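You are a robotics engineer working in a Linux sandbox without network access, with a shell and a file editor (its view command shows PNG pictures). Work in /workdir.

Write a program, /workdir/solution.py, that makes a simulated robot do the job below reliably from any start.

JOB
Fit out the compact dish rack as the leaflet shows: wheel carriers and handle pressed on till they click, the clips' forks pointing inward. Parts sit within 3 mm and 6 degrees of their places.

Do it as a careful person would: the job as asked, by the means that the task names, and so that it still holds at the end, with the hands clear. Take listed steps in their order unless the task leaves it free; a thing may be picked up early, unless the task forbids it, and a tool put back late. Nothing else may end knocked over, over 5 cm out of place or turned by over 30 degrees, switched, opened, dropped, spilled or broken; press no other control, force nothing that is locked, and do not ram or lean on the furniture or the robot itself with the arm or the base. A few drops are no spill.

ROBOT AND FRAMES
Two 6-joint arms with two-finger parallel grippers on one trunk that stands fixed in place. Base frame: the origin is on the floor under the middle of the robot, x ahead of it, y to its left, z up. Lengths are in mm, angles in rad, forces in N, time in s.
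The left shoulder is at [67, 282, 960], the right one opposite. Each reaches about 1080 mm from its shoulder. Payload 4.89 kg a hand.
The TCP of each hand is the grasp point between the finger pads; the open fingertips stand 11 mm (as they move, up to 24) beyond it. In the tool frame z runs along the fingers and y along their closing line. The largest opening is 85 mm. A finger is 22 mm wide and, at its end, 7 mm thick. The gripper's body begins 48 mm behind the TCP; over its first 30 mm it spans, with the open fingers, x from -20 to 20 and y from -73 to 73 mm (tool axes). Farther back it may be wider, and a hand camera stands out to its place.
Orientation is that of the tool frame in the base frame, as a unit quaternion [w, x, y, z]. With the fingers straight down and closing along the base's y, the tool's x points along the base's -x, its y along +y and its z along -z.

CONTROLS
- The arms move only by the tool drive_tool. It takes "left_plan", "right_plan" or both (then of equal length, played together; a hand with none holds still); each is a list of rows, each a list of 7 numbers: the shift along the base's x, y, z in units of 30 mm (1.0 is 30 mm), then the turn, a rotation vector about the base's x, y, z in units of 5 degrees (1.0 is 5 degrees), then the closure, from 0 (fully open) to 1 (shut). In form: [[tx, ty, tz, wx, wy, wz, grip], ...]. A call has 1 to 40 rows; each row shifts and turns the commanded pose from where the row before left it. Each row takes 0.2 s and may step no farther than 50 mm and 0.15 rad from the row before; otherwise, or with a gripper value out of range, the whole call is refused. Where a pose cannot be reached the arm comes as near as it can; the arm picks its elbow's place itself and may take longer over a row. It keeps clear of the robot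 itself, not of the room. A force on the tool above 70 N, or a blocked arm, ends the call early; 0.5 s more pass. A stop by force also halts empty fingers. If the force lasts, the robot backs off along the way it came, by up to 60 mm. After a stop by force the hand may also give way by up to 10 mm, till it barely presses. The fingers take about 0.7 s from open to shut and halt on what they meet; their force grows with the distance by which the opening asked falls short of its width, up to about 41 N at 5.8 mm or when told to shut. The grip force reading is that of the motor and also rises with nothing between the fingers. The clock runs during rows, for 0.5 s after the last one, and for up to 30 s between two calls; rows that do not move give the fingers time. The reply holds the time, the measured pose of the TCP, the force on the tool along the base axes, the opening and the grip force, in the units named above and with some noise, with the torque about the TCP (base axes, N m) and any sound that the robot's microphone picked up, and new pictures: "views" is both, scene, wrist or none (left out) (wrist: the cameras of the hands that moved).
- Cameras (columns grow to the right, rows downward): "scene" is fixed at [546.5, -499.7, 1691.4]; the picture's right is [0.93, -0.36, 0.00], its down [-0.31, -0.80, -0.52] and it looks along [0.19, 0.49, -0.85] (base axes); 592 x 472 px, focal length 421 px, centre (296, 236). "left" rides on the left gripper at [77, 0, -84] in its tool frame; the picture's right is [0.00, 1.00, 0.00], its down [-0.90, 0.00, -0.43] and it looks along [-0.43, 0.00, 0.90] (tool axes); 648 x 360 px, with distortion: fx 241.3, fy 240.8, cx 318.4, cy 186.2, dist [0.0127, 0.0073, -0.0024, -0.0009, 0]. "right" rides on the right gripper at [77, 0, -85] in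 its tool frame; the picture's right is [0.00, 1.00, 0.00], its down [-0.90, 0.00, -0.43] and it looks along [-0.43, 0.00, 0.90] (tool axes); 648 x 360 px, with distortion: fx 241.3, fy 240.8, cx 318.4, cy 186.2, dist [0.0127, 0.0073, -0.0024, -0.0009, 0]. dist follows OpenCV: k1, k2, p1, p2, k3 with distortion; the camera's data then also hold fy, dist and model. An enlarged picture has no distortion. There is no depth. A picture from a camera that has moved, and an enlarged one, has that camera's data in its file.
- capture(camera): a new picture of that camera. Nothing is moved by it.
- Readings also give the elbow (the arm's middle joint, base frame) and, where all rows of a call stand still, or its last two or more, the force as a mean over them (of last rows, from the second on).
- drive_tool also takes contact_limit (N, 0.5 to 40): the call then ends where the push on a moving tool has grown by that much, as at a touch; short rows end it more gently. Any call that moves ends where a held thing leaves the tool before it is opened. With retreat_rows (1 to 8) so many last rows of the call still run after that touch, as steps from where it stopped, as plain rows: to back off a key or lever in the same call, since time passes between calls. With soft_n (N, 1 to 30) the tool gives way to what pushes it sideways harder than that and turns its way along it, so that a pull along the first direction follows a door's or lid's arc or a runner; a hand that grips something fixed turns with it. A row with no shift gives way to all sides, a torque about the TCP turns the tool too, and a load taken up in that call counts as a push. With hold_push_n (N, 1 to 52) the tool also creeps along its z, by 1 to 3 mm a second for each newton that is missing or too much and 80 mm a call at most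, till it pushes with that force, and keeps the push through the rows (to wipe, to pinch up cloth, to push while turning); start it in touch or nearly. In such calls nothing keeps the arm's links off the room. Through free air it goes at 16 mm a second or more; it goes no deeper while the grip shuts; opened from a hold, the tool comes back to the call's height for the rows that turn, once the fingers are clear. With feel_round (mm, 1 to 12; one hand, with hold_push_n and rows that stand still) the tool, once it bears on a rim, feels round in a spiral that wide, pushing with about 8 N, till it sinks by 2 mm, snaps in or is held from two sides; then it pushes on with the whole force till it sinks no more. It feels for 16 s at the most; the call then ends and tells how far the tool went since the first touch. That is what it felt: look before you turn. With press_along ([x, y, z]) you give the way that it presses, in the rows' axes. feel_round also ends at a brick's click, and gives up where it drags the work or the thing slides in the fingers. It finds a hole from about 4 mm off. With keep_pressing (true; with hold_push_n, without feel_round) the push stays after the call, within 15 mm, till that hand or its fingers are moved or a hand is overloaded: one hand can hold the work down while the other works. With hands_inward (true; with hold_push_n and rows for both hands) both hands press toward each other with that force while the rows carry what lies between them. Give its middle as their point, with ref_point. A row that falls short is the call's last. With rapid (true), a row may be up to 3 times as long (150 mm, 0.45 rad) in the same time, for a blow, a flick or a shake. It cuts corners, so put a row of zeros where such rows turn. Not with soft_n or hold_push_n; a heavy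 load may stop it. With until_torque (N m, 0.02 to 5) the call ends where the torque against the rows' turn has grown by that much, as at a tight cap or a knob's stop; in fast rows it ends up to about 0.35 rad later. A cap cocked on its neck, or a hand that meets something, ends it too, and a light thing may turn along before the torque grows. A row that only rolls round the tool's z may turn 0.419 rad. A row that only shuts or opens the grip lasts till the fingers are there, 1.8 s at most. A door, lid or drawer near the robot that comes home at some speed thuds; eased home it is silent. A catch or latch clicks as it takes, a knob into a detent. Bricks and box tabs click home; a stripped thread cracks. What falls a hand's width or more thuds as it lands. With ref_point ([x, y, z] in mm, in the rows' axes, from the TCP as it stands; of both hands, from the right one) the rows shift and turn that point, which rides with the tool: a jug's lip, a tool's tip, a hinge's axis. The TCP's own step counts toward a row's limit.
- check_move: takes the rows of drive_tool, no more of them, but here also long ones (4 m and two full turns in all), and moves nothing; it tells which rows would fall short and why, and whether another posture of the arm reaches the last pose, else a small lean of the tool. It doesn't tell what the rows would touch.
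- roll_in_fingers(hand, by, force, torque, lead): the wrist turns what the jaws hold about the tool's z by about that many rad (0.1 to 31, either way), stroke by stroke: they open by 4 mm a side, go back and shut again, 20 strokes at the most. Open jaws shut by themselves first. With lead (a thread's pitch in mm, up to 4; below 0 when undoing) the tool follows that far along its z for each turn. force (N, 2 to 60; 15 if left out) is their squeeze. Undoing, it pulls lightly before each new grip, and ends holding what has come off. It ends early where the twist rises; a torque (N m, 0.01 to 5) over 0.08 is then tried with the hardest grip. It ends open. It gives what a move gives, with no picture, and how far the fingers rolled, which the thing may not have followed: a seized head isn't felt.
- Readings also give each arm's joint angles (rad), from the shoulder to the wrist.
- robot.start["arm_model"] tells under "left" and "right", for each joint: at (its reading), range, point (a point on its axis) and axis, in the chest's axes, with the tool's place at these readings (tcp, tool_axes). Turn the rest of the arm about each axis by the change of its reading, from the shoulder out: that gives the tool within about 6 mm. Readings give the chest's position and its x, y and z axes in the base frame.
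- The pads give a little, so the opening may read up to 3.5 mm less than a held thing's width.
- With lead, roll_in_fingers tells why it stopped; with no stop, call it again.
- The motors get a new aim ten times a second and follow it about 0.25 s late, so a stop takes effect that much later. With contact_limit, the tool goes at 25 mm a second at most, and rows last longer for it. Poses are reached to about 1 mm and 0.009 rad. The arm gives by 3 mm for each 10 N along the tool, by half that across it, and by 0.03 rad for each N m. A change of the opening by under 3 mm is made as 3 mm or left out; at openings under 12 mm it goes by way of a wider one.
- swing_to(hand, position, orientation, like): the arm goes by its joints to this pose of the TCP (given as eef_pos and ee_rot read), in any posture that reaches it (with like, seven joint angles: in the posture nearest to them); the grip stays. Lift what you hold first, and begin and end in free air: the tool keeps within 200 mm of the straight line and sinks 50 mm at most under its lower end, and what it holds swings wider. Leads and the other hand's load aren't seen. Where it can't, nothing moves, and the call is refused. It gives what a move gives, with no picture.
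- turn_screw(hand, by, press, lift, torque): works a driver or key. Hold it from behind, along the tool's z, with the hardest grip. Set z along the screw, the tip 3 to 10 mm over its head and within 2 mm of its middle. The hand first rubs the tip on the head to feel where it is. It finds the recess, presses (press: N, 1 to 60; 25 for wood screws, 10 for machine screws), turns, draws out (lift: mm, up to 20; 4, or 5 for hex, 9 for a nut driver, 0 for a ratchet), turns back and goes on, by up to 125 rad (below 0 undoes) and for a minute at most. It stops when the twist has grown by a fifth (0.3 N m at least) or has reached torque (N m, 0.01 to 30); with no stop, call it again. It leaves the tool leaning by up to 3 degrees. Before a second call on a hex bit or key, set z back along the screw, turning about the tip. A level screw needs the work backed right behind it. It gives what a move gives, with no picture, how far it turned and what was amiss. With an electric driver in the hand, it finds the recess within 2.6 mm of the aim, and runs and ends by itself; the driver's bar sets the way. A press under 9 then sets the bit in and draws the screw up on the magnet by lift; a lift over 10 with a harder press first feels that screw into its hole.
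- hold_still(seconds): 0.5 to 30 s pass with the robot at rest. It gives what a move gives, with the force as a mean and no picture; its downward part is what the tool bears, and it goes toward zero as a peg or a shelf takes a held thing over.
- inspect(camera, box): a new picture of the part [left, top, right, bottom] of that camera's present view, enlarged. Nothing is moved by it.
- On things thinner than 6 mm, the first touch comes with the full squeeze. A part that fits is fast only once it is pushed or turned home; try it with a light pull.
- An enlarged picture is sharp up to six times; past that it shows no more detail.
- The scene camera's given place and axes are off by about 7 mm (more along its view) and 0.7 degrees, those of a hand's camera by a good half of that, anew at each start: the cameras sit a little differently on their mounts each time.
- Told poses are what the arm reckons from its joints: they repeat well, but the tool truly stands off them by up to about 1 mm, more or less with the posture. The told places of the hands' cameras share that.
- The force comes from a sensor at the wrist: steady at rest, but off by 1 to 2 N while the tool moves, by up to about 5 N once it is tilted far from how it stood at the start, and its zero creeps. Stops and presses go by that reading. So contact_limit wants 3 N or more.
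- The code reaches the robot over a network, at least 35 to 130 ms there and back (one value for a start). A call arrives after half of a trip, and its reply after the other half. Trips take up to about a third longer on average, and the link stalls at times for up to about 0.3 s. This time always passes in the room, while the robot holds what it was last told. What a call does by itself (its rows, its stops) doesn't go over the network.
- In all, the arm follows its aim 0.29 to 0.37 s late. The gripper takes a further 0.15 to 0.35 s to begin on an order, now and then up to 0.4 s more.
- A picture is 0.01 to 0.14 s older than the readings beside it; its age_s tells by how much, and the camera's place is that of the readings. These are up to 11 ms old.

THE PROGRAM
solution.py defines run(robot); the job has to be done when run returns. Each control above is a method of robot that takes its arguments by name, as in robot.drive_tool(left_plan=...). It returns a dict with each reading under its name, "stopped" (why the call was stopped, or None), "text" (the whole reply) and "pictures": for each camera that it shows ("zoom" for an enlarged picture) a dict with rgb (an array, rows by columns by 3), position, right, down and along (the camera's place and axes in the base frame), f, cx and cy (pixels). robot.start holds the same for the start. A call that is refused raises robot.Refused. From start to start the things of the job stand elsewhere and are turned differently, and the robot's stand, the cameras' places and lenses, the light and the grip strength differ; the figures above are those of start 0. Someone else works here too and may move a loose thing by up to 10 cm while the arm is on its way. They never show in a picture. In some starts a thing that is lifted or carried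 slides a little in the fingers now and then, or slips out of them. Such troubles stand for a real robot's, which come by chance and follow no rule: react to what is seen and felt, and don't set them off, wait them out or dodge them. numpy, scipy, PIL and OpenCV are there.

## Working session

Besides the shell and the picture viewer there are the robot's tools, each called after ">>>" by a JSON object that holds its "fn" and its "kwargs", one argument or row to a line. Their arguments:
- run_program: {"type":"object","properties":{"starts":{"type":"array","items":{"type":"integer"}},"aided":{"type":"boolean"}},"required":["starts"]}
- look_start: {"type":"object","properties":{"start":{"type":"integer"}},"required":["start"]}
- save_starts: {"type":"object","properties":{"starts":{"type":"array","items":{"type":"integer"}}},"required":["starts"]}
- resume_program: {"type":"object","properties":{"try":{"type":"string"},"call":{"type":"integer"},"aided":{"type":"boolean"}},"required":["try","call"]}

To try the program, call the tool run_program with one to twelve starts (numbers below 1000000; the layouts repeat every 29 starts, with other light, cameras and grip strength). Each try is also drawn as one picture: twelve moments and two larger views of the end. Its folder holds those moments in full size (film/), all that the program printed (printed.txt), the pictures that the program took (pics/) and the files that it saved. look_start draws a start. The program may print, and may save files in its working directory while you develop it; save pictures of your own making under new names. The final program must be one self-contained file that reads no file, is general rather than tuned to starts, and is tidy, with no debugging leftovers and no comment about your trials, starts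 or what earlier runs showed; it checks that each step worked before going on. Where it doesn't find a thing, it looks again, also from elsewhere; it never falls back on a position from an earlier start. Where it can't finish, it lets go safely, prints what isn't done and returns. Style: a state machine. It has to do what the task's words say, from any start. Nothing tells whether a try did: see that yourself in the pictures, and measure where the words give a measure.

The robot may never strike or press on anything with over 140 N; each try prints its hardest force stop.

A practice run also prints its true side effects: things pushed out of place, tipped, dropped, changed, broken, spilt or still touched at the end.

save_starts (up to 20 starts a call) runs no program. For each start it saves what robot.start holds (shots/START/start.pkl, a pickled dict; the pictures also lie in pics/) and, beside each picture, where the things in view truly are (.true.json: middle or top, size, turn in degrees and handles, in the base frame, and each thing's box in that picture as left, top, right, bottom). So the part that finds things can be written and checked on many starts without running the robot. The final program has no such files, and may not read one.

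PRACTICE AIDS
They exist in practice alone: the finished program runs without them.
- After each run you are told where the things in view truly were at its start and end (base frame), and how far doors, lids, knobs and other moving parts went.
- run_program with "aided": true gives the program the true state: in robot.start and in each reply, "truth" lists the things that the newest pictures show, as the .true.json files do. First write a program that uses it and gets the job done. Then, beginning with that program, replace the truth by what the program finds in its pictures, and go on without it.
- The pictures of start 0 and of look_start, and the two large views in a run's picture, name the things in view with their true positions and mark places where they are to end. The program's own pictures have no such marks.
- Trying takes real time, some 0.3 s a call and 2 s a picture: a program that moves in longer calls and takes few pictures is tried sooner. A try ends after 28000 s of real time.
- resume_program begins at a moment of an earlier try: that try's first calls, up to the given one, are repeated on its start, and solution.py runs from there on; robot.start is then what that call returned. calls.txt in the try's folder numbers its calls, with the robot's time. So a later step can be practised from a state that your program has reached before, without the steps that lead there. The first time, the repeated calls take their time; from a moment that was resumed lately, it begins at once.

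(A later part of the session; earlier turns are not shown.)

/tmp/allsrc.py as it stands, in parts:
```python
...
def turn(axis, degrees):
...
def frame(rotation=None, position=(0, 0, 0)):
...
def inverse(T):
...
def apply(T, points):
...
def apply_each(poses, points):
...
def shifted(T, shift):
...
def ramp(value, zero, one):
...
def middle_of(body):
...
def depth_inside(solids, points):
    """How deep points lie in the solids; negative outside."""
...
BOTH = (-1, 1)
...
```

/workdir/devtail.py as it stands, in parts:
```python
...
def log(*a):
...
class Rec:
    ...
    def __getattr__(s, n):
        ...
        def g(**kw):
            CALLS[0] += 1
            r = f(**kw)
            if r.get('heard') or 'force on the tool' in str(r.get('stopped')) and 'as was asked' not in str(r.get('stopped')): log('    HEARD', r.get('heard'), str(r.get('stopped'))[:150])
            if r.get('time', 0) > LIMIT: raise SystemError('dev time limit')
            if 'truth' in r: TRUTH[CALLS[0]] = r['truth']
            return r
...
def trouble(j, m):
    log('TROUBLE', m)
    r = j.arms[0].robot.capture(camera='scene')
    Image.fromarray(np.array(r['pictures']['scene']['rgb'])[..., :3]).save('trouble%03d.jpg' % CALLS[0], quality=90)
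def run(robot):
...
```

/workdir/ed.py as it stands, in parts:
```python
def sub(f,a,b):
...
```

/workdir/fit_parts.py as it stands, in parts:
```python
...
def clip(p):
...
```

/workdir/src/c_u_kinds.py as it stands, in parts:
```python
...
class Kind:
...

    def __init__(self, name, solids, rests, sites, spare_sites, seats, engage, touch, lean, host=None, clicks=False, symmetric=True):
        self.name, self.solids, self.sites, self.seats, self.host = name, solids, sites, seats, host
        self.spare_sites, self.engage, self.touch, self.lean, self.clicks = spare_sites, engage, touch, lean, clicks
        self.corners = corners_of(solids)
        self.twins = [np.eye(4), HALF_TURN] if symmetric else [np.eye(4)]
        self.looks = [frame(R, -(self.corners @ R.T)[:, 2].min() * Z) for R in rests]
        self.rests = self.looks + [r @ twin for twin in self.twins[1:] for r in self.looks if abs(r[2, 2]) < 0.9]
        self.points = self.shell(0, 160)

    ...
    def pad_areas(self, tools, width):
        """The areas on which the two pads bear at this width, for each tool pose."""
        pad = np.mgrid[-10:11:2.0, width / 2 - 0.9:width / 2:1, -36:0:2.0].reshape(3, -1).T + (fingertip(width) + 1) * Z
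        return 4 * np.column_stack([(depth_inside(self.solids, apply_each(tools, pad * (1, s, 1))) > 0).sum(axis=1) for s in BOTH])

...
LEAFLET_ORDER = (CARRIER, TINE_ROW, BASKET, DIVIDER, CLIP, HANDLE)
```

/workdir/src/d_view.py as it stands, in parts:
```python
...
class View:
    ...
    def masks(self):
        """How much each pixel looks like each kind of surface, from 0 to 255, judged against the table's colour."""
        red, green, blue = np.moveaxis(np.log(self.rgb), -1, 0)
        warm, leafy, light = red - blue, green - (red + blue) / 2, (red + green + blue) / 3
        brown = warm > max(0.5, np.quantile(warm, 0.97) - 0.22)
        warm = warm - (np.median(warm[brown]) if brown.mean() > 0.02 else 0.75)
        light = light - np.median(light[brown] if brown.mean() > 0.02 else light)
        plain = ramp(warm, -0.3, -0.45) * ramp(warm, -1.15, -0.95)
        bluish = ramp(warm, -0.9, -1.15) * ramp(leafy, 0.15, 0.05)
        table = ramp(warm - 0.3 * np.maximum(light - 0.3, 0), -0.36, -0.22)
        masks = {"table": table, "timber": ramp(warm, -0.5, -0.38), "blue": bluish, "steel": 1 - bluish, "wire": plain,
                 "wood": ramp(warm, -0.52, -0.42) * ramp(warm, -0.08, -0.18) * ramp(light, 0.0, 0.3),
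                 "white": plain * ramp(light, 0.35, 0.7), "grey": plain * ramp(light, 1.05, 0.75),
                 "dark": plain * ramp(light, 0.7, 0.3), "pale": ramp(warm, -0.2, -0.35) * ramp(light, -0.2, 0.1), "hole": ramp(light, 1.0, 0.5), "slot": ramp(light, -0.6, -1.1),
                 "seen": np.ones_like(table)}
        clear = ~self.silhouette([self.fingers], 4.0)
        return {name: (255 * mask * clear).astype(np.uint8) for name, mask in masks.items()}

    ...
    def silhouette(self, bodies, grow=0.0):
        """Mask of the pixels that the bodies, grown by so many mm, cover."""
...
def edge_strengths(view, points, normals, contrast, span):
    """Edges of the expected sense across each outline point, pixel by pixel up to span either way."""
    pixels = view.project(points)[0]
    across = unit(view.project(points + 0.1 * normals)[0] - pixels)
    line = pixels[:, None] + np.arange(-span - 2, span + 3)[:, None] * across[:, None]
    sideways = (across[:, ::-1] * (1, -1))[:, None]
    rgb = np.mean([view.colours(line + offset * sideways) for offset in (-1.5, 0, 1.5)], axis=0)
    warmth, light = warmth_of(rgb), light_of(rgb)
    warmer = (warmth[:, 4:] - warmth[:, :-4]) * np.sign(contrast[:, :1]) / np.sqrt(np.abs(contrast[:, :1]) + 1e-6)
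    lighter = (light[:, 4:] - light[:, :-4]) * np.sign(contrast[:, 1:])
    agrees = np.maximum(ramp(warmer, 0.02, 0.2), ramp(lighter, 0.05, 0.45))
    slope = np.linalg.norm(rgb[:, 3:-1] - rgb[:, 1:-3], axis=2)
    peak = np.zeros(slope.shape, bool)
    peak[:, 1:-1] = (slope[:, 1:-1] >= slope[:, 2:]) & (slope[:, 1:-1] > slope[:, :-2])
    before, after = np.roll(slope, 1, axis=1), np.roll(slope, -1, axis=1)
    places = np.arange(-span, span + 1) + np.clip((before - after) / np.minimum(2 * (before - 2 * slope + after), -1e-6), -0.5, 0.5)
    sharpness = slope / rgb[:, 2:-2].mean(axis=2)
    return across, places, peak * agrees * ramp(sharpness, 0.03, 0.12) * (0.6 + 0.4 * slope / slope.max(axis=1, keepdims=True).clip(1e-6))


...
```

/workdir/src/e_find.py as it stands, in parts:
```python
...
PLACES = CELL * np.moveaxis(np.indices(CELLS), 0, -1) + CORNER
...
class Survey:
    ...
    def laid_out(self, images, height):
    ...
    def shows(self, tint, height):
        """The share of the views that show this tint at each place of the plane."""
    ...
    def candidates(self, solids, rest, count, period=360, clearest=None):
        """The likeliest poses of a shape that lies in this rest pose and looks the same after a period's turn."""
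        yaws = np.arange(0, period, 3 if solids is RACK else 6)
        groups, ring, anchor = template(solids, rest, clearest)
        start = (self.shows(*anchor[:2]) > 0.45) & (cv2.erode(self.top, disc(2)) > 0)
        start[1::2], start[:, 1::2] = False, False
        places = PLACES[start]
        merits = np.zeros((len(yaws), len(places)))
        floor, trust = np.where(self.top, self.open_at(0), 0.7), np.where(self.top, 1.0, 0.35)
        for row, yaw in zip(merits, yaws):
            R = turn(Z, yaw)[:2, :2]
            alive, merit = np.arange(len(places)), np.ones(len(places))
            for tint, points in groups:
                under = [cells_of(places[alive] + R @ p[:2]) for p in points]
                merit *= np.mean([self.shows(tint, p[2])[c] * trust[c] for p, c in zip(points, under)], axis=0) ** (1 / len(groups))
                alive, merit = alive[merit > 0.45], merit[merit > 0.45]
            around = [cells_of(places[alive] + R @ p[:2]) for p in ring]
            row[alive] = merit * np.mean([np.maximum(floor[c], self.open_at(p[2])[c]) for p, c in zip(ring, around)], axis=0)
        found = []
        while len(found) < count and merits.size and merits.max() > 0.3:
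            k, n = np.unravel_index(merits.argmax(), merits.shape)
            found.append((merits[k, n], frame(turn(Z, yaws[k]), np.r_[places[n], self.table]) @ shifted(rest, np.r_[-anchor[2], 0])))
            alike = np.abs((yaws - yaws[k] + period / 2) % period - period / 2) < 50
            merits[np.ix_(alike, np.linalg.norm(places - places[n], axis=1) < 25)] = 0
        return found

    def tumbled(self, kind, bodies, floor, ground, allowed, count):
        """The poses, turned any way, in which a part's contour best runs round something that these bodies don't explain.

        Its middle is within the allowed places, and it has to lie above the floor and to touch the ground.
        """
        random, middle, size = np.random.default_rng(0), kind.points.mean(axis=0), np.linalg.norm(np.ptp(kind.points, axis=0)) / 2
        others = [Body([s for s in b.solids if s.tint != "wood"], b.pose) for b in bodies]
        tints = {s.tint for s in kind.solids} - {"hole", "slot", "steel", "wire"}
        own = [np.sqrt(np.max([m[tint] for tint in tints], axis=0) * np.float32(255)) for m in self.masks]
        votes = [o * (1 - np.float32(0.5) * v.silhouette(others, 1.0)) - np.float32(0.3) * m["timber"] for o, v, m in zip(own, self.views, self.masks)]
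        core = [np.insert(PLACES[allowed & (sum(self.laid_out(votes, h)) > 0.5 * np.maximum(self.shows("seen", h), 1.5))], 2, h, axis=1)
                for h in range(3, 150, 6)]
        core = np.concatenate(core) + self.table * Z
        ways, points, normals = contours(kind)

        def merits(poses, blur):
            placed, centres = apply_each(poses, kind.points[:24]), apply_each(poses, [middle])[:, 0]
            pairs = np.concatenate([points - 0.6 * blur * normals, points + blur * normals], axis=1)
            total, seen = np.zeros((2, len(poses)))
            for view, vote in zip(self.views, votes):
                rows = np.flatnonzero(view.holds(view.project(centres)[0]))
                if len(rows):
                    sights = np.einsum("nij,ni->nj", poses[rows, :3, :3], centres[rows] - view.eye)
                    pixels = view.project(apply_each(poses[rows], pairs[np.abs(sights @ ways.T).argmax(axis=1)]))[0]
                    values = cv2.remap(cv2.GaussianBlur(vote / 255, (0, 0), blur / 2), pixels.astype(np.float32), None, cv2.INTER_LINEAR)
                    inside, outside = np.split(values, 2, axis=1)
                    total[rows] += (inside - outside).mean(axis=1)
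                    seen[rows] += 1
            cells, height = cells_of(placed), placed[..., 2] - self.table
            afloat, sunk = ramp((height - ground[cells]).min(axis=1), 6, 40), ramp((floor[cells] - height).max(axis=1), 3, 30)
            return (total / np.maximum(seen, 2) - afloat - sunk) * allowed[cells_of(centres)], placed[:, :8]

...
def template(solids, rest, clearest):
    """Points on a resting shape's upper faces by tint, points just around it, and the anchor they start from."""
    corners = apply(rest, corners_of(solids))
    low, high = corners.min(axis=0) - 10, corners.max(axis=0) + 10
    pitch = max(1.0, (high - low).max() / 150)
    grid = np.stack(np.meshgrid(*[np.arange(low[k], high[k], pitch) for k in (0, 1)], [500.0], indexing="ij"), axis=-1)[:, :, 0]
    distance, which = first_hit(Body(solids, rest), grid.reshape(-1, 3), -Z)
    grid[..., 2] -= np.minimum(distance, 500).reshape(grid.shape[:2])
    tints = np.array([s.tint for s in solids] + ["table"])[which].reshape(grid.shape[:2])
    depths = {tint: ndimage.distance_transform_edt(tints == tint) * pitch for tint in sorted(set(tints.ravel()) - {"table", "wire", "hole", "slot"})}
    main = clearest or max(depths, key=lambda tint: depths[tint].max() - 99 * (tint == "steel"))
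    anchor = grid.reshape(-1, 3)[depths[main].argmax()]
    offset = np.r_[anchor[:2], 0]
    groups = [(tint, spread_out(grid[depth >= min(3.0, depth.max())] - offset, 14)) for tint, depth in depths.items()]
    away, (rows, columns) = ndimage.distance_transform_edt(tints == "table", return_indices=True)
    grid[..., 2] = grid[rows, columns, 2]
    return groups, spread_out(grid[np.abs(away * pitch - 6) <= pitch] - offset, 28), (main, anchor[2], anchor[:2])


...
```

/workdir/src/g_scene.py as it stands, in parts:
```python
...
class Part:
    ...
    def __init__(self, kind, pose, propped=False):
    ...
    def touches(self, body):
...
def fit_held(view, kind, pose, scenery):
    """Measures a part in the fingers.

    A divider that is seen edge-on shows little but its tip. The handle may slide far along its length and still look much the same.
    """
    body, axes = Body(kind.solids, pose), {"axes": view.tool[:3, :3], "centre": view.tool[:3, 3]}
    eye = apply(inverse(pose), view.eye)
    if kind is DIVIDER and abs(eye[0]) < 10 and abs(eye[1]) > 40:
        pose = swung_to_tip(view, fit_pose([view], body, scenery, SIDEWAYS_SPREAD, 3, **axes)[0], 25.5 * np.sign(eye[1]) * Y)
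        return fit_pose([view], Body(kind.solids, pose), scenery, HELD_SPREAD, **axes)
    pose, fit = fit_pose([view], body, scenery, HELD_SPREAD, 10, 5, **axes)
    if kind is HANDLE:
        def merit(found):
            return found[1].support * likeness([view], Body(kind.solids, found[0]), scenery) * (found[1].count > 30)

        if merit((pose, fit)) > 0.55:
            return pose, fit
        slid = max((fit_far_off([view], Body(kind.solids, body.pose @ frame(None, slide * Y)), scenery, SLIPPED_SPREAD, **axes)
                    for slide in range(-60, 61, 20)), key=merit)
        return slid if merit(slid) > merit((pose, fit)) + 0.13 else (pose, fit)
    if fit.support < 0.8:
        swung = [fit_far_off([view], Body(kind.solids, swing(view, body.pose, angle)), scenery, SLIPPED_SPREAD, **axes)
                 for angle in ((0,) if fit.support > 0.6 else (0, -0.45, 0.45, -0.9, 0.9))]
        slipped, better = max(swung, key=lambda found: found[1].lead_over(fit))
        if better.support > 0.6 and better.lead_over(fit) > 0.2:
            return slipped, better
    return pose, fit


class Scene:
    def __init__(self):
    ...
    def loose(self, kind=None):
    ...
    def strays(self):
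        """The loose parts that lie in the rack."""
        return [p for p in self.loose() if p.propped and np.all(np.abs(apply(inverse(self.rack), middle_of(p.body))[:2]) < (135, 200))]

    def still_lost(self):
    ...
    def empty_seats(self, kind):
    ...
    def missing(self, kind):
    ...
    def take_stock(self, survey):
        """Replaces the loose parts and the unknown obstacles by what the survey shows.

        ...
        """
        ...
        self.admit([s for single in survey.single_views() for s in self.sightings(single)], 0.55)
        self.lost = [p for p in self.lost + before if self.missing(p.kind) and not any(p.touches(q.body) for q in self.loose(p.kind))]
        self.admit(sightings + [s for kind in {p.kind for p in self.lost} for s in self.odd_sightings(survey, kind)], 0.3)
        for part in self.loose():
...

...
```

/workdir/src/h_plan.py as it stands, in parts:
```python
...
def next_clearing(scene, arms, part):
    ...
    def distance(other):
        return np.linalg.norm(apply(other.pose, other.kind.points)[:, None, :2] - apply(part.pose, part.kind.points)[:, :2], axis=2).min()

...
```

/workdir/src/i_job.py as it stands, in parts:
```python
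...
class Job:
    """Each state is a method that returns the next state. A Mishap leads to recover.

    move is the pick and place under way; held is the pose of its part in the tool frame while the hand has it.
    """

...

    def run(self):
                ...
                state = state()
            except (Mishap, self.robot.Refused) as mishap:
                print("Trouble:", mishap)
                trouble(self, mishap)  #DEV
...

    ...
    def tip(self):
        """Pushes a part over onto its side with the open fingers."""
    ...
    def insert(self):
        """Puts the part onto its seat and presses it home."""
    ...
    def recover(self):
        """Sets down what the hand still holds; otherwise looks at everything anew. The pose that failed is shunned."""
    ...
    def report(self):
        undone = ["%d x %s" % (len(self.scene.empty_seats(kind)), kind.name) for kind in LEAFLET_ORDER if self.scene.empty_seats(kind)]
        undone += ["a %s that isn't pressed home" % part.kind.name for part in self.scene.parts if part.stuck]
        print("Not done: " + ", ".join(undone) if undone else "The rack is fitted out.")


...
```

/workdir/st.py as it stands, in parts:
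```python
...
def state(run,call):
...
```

```bash
cd /workdir && python3 - <<'E'
from ed import sub
sub('src/c_u_kinds.py','''    def __init__(self, name, solids, rests, sites, spare_sites, seats, engage, touch, lean, host=None, clicks=False, symmetric=True):''',
'''    def __init__(self, name, solids, rests, sites, spare_sites, seats, engage, touch, lean,
                 host=None, clicks=False, symmetric=True):''')
sub('src/c_u_kinds.py','''        return 4 * np.column_stack([(depth_inside(self.solids, apply_each(tools, pad * (1, s, 1))) > 0).sum(axis=1) for s in BOTH])''',
'''        bearing = [depth_inside(self.solids, apply_each(tools, pad * (1, s, 1))) > 0 for s in BOTH]
        return 4 * np.sum(bearing, axis=2).T''')
sub('src/d_view.py','''"pale": ramp(warm, -0.2, -0.35) * ramp(light, -0.2, 0.1), "hole": ramp(light, 1.0, 0.5), "slot": ramp(light, -0.6, -1.1),
                 "seen": np.ones_like(table)}''','''"pale": ramp(warm, -0.2, -0.35) * ramp(light, -0.2, 0.1),
                 "hole": ramp(light, 1.0, 0.5), "slot": ramp(light, -0.6, -1.1), "seen": np.ones_like(table)}''')
sub('src/d_view.py','''    places = np.arange(-span, span + 1) + np.clip((before - after) / np.minimum(2 * (before - 2 * slope + after), -1e-6), -0.5, 0.5)
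    sharpness = slope / rgb[:, 2:-2].mean(axis=2)
    return across, places, peak * agrees * ramp(sharpness, 0.03, 0.12) * (0.6 + 0.4 * slope / slope.max(axis=1, keepdims=True).clip(1e-6))''',
'''    fraction = np.clip((before - after) / np.minimum(2 * (before - 2 * slope + after), -1e-6), -0.5, 0.5)
    sharpness = ramp(slope / rgb[:, 2:-2].mean(axis=2), 0.03, 0.12)
    prominence = 0.6 + 0.4 * slope / slope.max(axis=1, keepdims=True).clip(1e-6)
    return across, np.arange(-span, span + 1) + fraction, peak * agrees * sharpness * prominence''')
sub('src/e_find.py','''                merit *= np.mean([self.shows(tint, p[2])[c] * trust[c] for p, c in zip(points, under)], axis=0) ** (1 / len(groups))''',
'''                share = np.mean([self.shows(tint, p[2])[c] * trust[c] for p, c in zip(points, under)], axis=0)
                merit *= share ** (1 / len(groups))''')
sub('src/e_find.py','''            found.append((merits[k, n], frame(turn(Z, yaws[k]), np.r_[places[n], self.table]) @ shifted(rest, np.r_[-anchor[2], 0])))''',
'''            anchored = frame(turn(Z, yaws[k]), np.r_[places[n], self.table])
            found.append((merits[k, n], anchored @ shifted(rest, np.r_[-anchor[2], 0])))''')
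sub('src/e_find.py','''        votes = [o * (1 - np.float32(0.5) * v.silhouette(others, 1.0)) - np.float32(0.3) * m["timber"] for o, v, m in zip(own, self.views, self.masks)]
        core = [np.insert(PLACES[allowed & (sum(self.laid_out(votes, h)) > 0.5 * np.maximum(self.shows("seen", h), 1.5))], 2, h, axis=1)
                for h in range(3, 150, 6)]
        core = np.concatenate(core) + self.table * Z
''','''        votes = [o * (1 - np.float32(0.5) * v.silhouette(others, 1.0)) - np.float32(0.3) * m["timber"]
                 for o, v, m in zip(own, self.views, self.masks)]
        filled = {h: sum(self.laid_out(votes, h)) > 0.5 * np.maximum(self.shows("seen", h), 1.5) for h in range(3, 150, 6)}
        core = np.concatenate([np.insert(PLACES[allowed & cells], 2, self.table + h, axis=1) for h, cells in filled.items()])
''')
sub('src/e_find.py','''                    values = cv2.remap(cv2.GaussianBlur(vote / 255, (0, 0), blur / 2), pixels.astype(np.float32), None, cv2.INTER_LINEAR)
                    inside, outside = np.split(values, 2, axis=1)''','''                    smooth = cv2.GaussianBlur(vote / 255, (0, 0), blur / 2)
                    inside, outside = np.split(cv2.remap(smooth, pixels.astype(np.float32), None, cv2.INTER_LINEAR), 2, axis=1)''')
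sub('src/e_find.py','''    depths = {tint: ndimage.distance_transform_edt(tints == tint) * pitch for tint in sorted(set(tints.ravel()) - {"table", "wire", "hole", "slot"})}''',
'''    depths = {tint: ndimage.distance_transform_edt(tints == tint) * pitch
              for tint in sorted(set(tints.ravel()) - {"table", "wire", "hole", "slot"})}''')
sub('src/g_scene.py','''    A divider that is seen edge-on shows little but its tip. The handle may slide far along its length and still look much the same.''',
'''    A divider that is seen edge-on shows little but its tip.
    The handle may slide far along its length and still look much the same.''')
sub('src/g_scene.py','''        return [p for p in self.loose() if p.propped and np.all(np.abs(apply(inverse(self.rack), middle_of(p.body))[:2]) < (135, 200))]''',
'''        return [p for p in self.loose()
                if p.propped and np.all(np.abs(apply(inverse(self.rack), middle_of(p.body))[:2]) < (135, 200))]''')
sub('src/g_scene.py','''        self.lost = [p for p in self.lost + before if self.missing(p.kind) and not any(p.touches(q.body) for q in self.loose(p.kind))]''',
'''        self.lost = [p for p in self.lost + before
                     if self.missing(p.kind) and not any(p.touches(q.body) for q in self.loose(p.kind))]''')
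sub('src/h_plan.py','''        return np.linalg.norm(apply(other.pose, other.kind.points)[:, None, :2] - apply(part.pose, part.kind.points)[:, :2], axis=2).min()''',
'''        theirs, own = (apply(p.pose, p.kind.points)[:, :2] for p in (other, part))
        return np.linalg.norm(theirs[:, None] - own, axis=2).min()''')
sub('src/i_job.py','''        undone = ["%d x %s" % (len(self.scene.empty_seats(kind)), kind.name) for kind in LEAFLET_ORDER if self.scene.empty_seats(kind)]
''','''        empty = {kind.name: len(self.scene.empty_seats(kind)) for kind in LEAFLET_ORDER}
        undone = ["%d x %s" % (count, name) for name, count in empty.items() if count]
''')
sub('src/i_job.py','''            except (Mishap, self.robot.Refused) as mishap:
''','''            except Exception as mishap:
''')
sub('src/i_job.py','''    """Each state is a method that returns the next state. A Mishap leads to recover.
''','''    """Each state is a method that returns the next state.

    A Mishap, a refused call or any other error leads to recover, so that no part is left hanging in a hand.
''')
sub('src/i_job.py','''in a hand.

    move is''','''in a hand.
    move is''')
sub('devtail.py',"raise SystemError('dev time limit')","raise SystemExit('dev time limit')")
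sub('devtail.py',"""    log('TROUBLE', m)
""","""    log('TROUBLE', m)
    if not isinstance(m, Mishap): log('EXCEPTION', traceback.format_exc())
""")
E
./build.sh devtail.py && python3 lint.py; OMP_NUM_THREADS=1 python3 t28.py 022_start16:66 025_start27:24; sed -n 14,24p src/i_job.py; cat t10.py
```

```text
unused ['run']
unused methods ['__getattr__']
self attrs never set []
long lines 9
022_start16:66 155s 524 MB {} divi.r0^(887,-182)0.81 clip.r0(758,-198)0.79 tine.r0(755,362)0.76 tine.r0(874,380)0.75 tine.r0(1026,404)0.73 divi.r0^(893,-261)0.73 bask.r0(870,-378)0.72 tine.r0(808,379)0.71 divi.r0^(890,-222)0.70 tine.r0(695,356)0.69 whee.r1(657,-257)0.68 whee.r1(964,-67)0.67 hand.r4(646,431)0.64 whee.r1(958,-257)0.54 clip.r0(705,-399)0.51 whee.r1^(848,-2)0.60
025_start27:24 37s 524 MB {} divi.r0^(934,-152)0.84 divi.r0^(929,-192)0.78 divi.r0^(924,-231)0.77 whee.r0(855,-169)0.72 whee.r1(829,-199)0.72 hand.r4(702,366)0.72 whee.r1(719,-169)0.69 tine.r0(853,416)0.68 tine.r0(903,414)0.68 bask.r0(938,-314)0.65 tine.r0(747,408)0.65 whee.r1(624,-30)0.64 tine.r0(807,406)0.63 clip.r0(731,-339)0.58 clip.r0(1026,-91)0.58 tine.r0(1102,481)0.72


class Job:
    """Each state is a method that returns the next state.

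    A Mishap, a refused call or any other error leads to recover, so that no part is left hanging in a hand.
    move is the pick and place under way; held is the pose of its part in the tool frame while the hand has it.
    """

    def __init__(self, robot):
        self.robot, self.scene = robot, Scene()
from st import *
def desc(P,k): return '%s(%d,%d)'%('r%d'%k.rest_of(P),P[0,3],P[1,3])
def sim(j,kinds=LEAFLET_ORDER):
    sc=j.scene; t0=time.time(); n=0
    for kind in LEAFLET_ORDER:
        line=[]
        for it in range(20 if kind in kinds else 0):
            if not sc.empty_seats(kind) or not sc.loose(kind): break
            m=next_move(sc,j.arms,sc.loose(kind))
            if m is None: m=next_drag(sc,j.arms,sc.loose(kind)[0]); line.append('DRAG')
            if m is None: line.append('STUCK '+str([desc(p.pose,kind) for p in sc.loose(kind)])+str(sc.empty_seats(kind))); break
            a,b=m.part.pose@m.grasp.tool,m.goal@m.grasp.tool
            line.append('%s %s>%s w%d %d/%d c%.1f'%(m.arm.side[0],desc(m.part.pose,kind),desc(m.goal,kind) if m.seat is None else 'S%d'%m.seat,m.grasp.width,round(tilt_of(a)),round(tilt_of(b)),m.cost))
            O=Obstacles(sc,m.part); pts=np.concatenate([hand_points(m.grasp.width,m.grasp.opening),apply(inverse(m.grasp.tool),kind.points)])
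            setpose(m.arm,shifted(a,HOVER*Z))
            try: R=route(m.arm,O,shifted(b,(35 if m.seat is None else kind.engage+GAP)*Z),pts)
            except Mishap: line[-1]+=' NOWAY'
            m.part.pose,m.part.seat=m.goal,m.seat; n+=1
        if line: print('  ',kind.name[:5],' | '.join(line))
        for p,k in zip(sc.loose(kind),sc.empty_seats(kind)): p.pose,p.seat=sc.host_of(kind).pose@kind.seats[k],k
    print('rack',sc.rack[:2,3].round(),'moves',n,'time',round(time.time()-t0))
if __name__=='__main__':
    for a in sys.argv[1:]: sim(state(a.split(':')[0],int(a.split(':')[1])))
```

```bash
cd /workdir && cat > /tmp/cmp.py <<'E'
import glob,numpy as np
def load(d):
    g={}; exec(''.join(open(f).read() for f in sorted(glob.glob(d+'/*.py'))),g); return g
a,b=load('old/src_025'),load('src')
for k,l in zip(a['LEAFLET_ORDER'],b['LEAFLET_ORDER']):
    print(k.name,len(k.grasps),len(l.grasps),all(np.allclose(x.tool,y.tool) and x.cost==y.cost for x,y in zip(k.grasps,l.grasps)))
E
OMP_NUM_THREADS=1 python3 /tmp/cmp.py; rm -rf old/src_026; cp -r src old/src_026
```

```text
wheel carrier 110 110 True
tine row 64 64 True
basket 368 368 True
divider 64 64 True
clip 90 90 True
handle 126 126 True
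```

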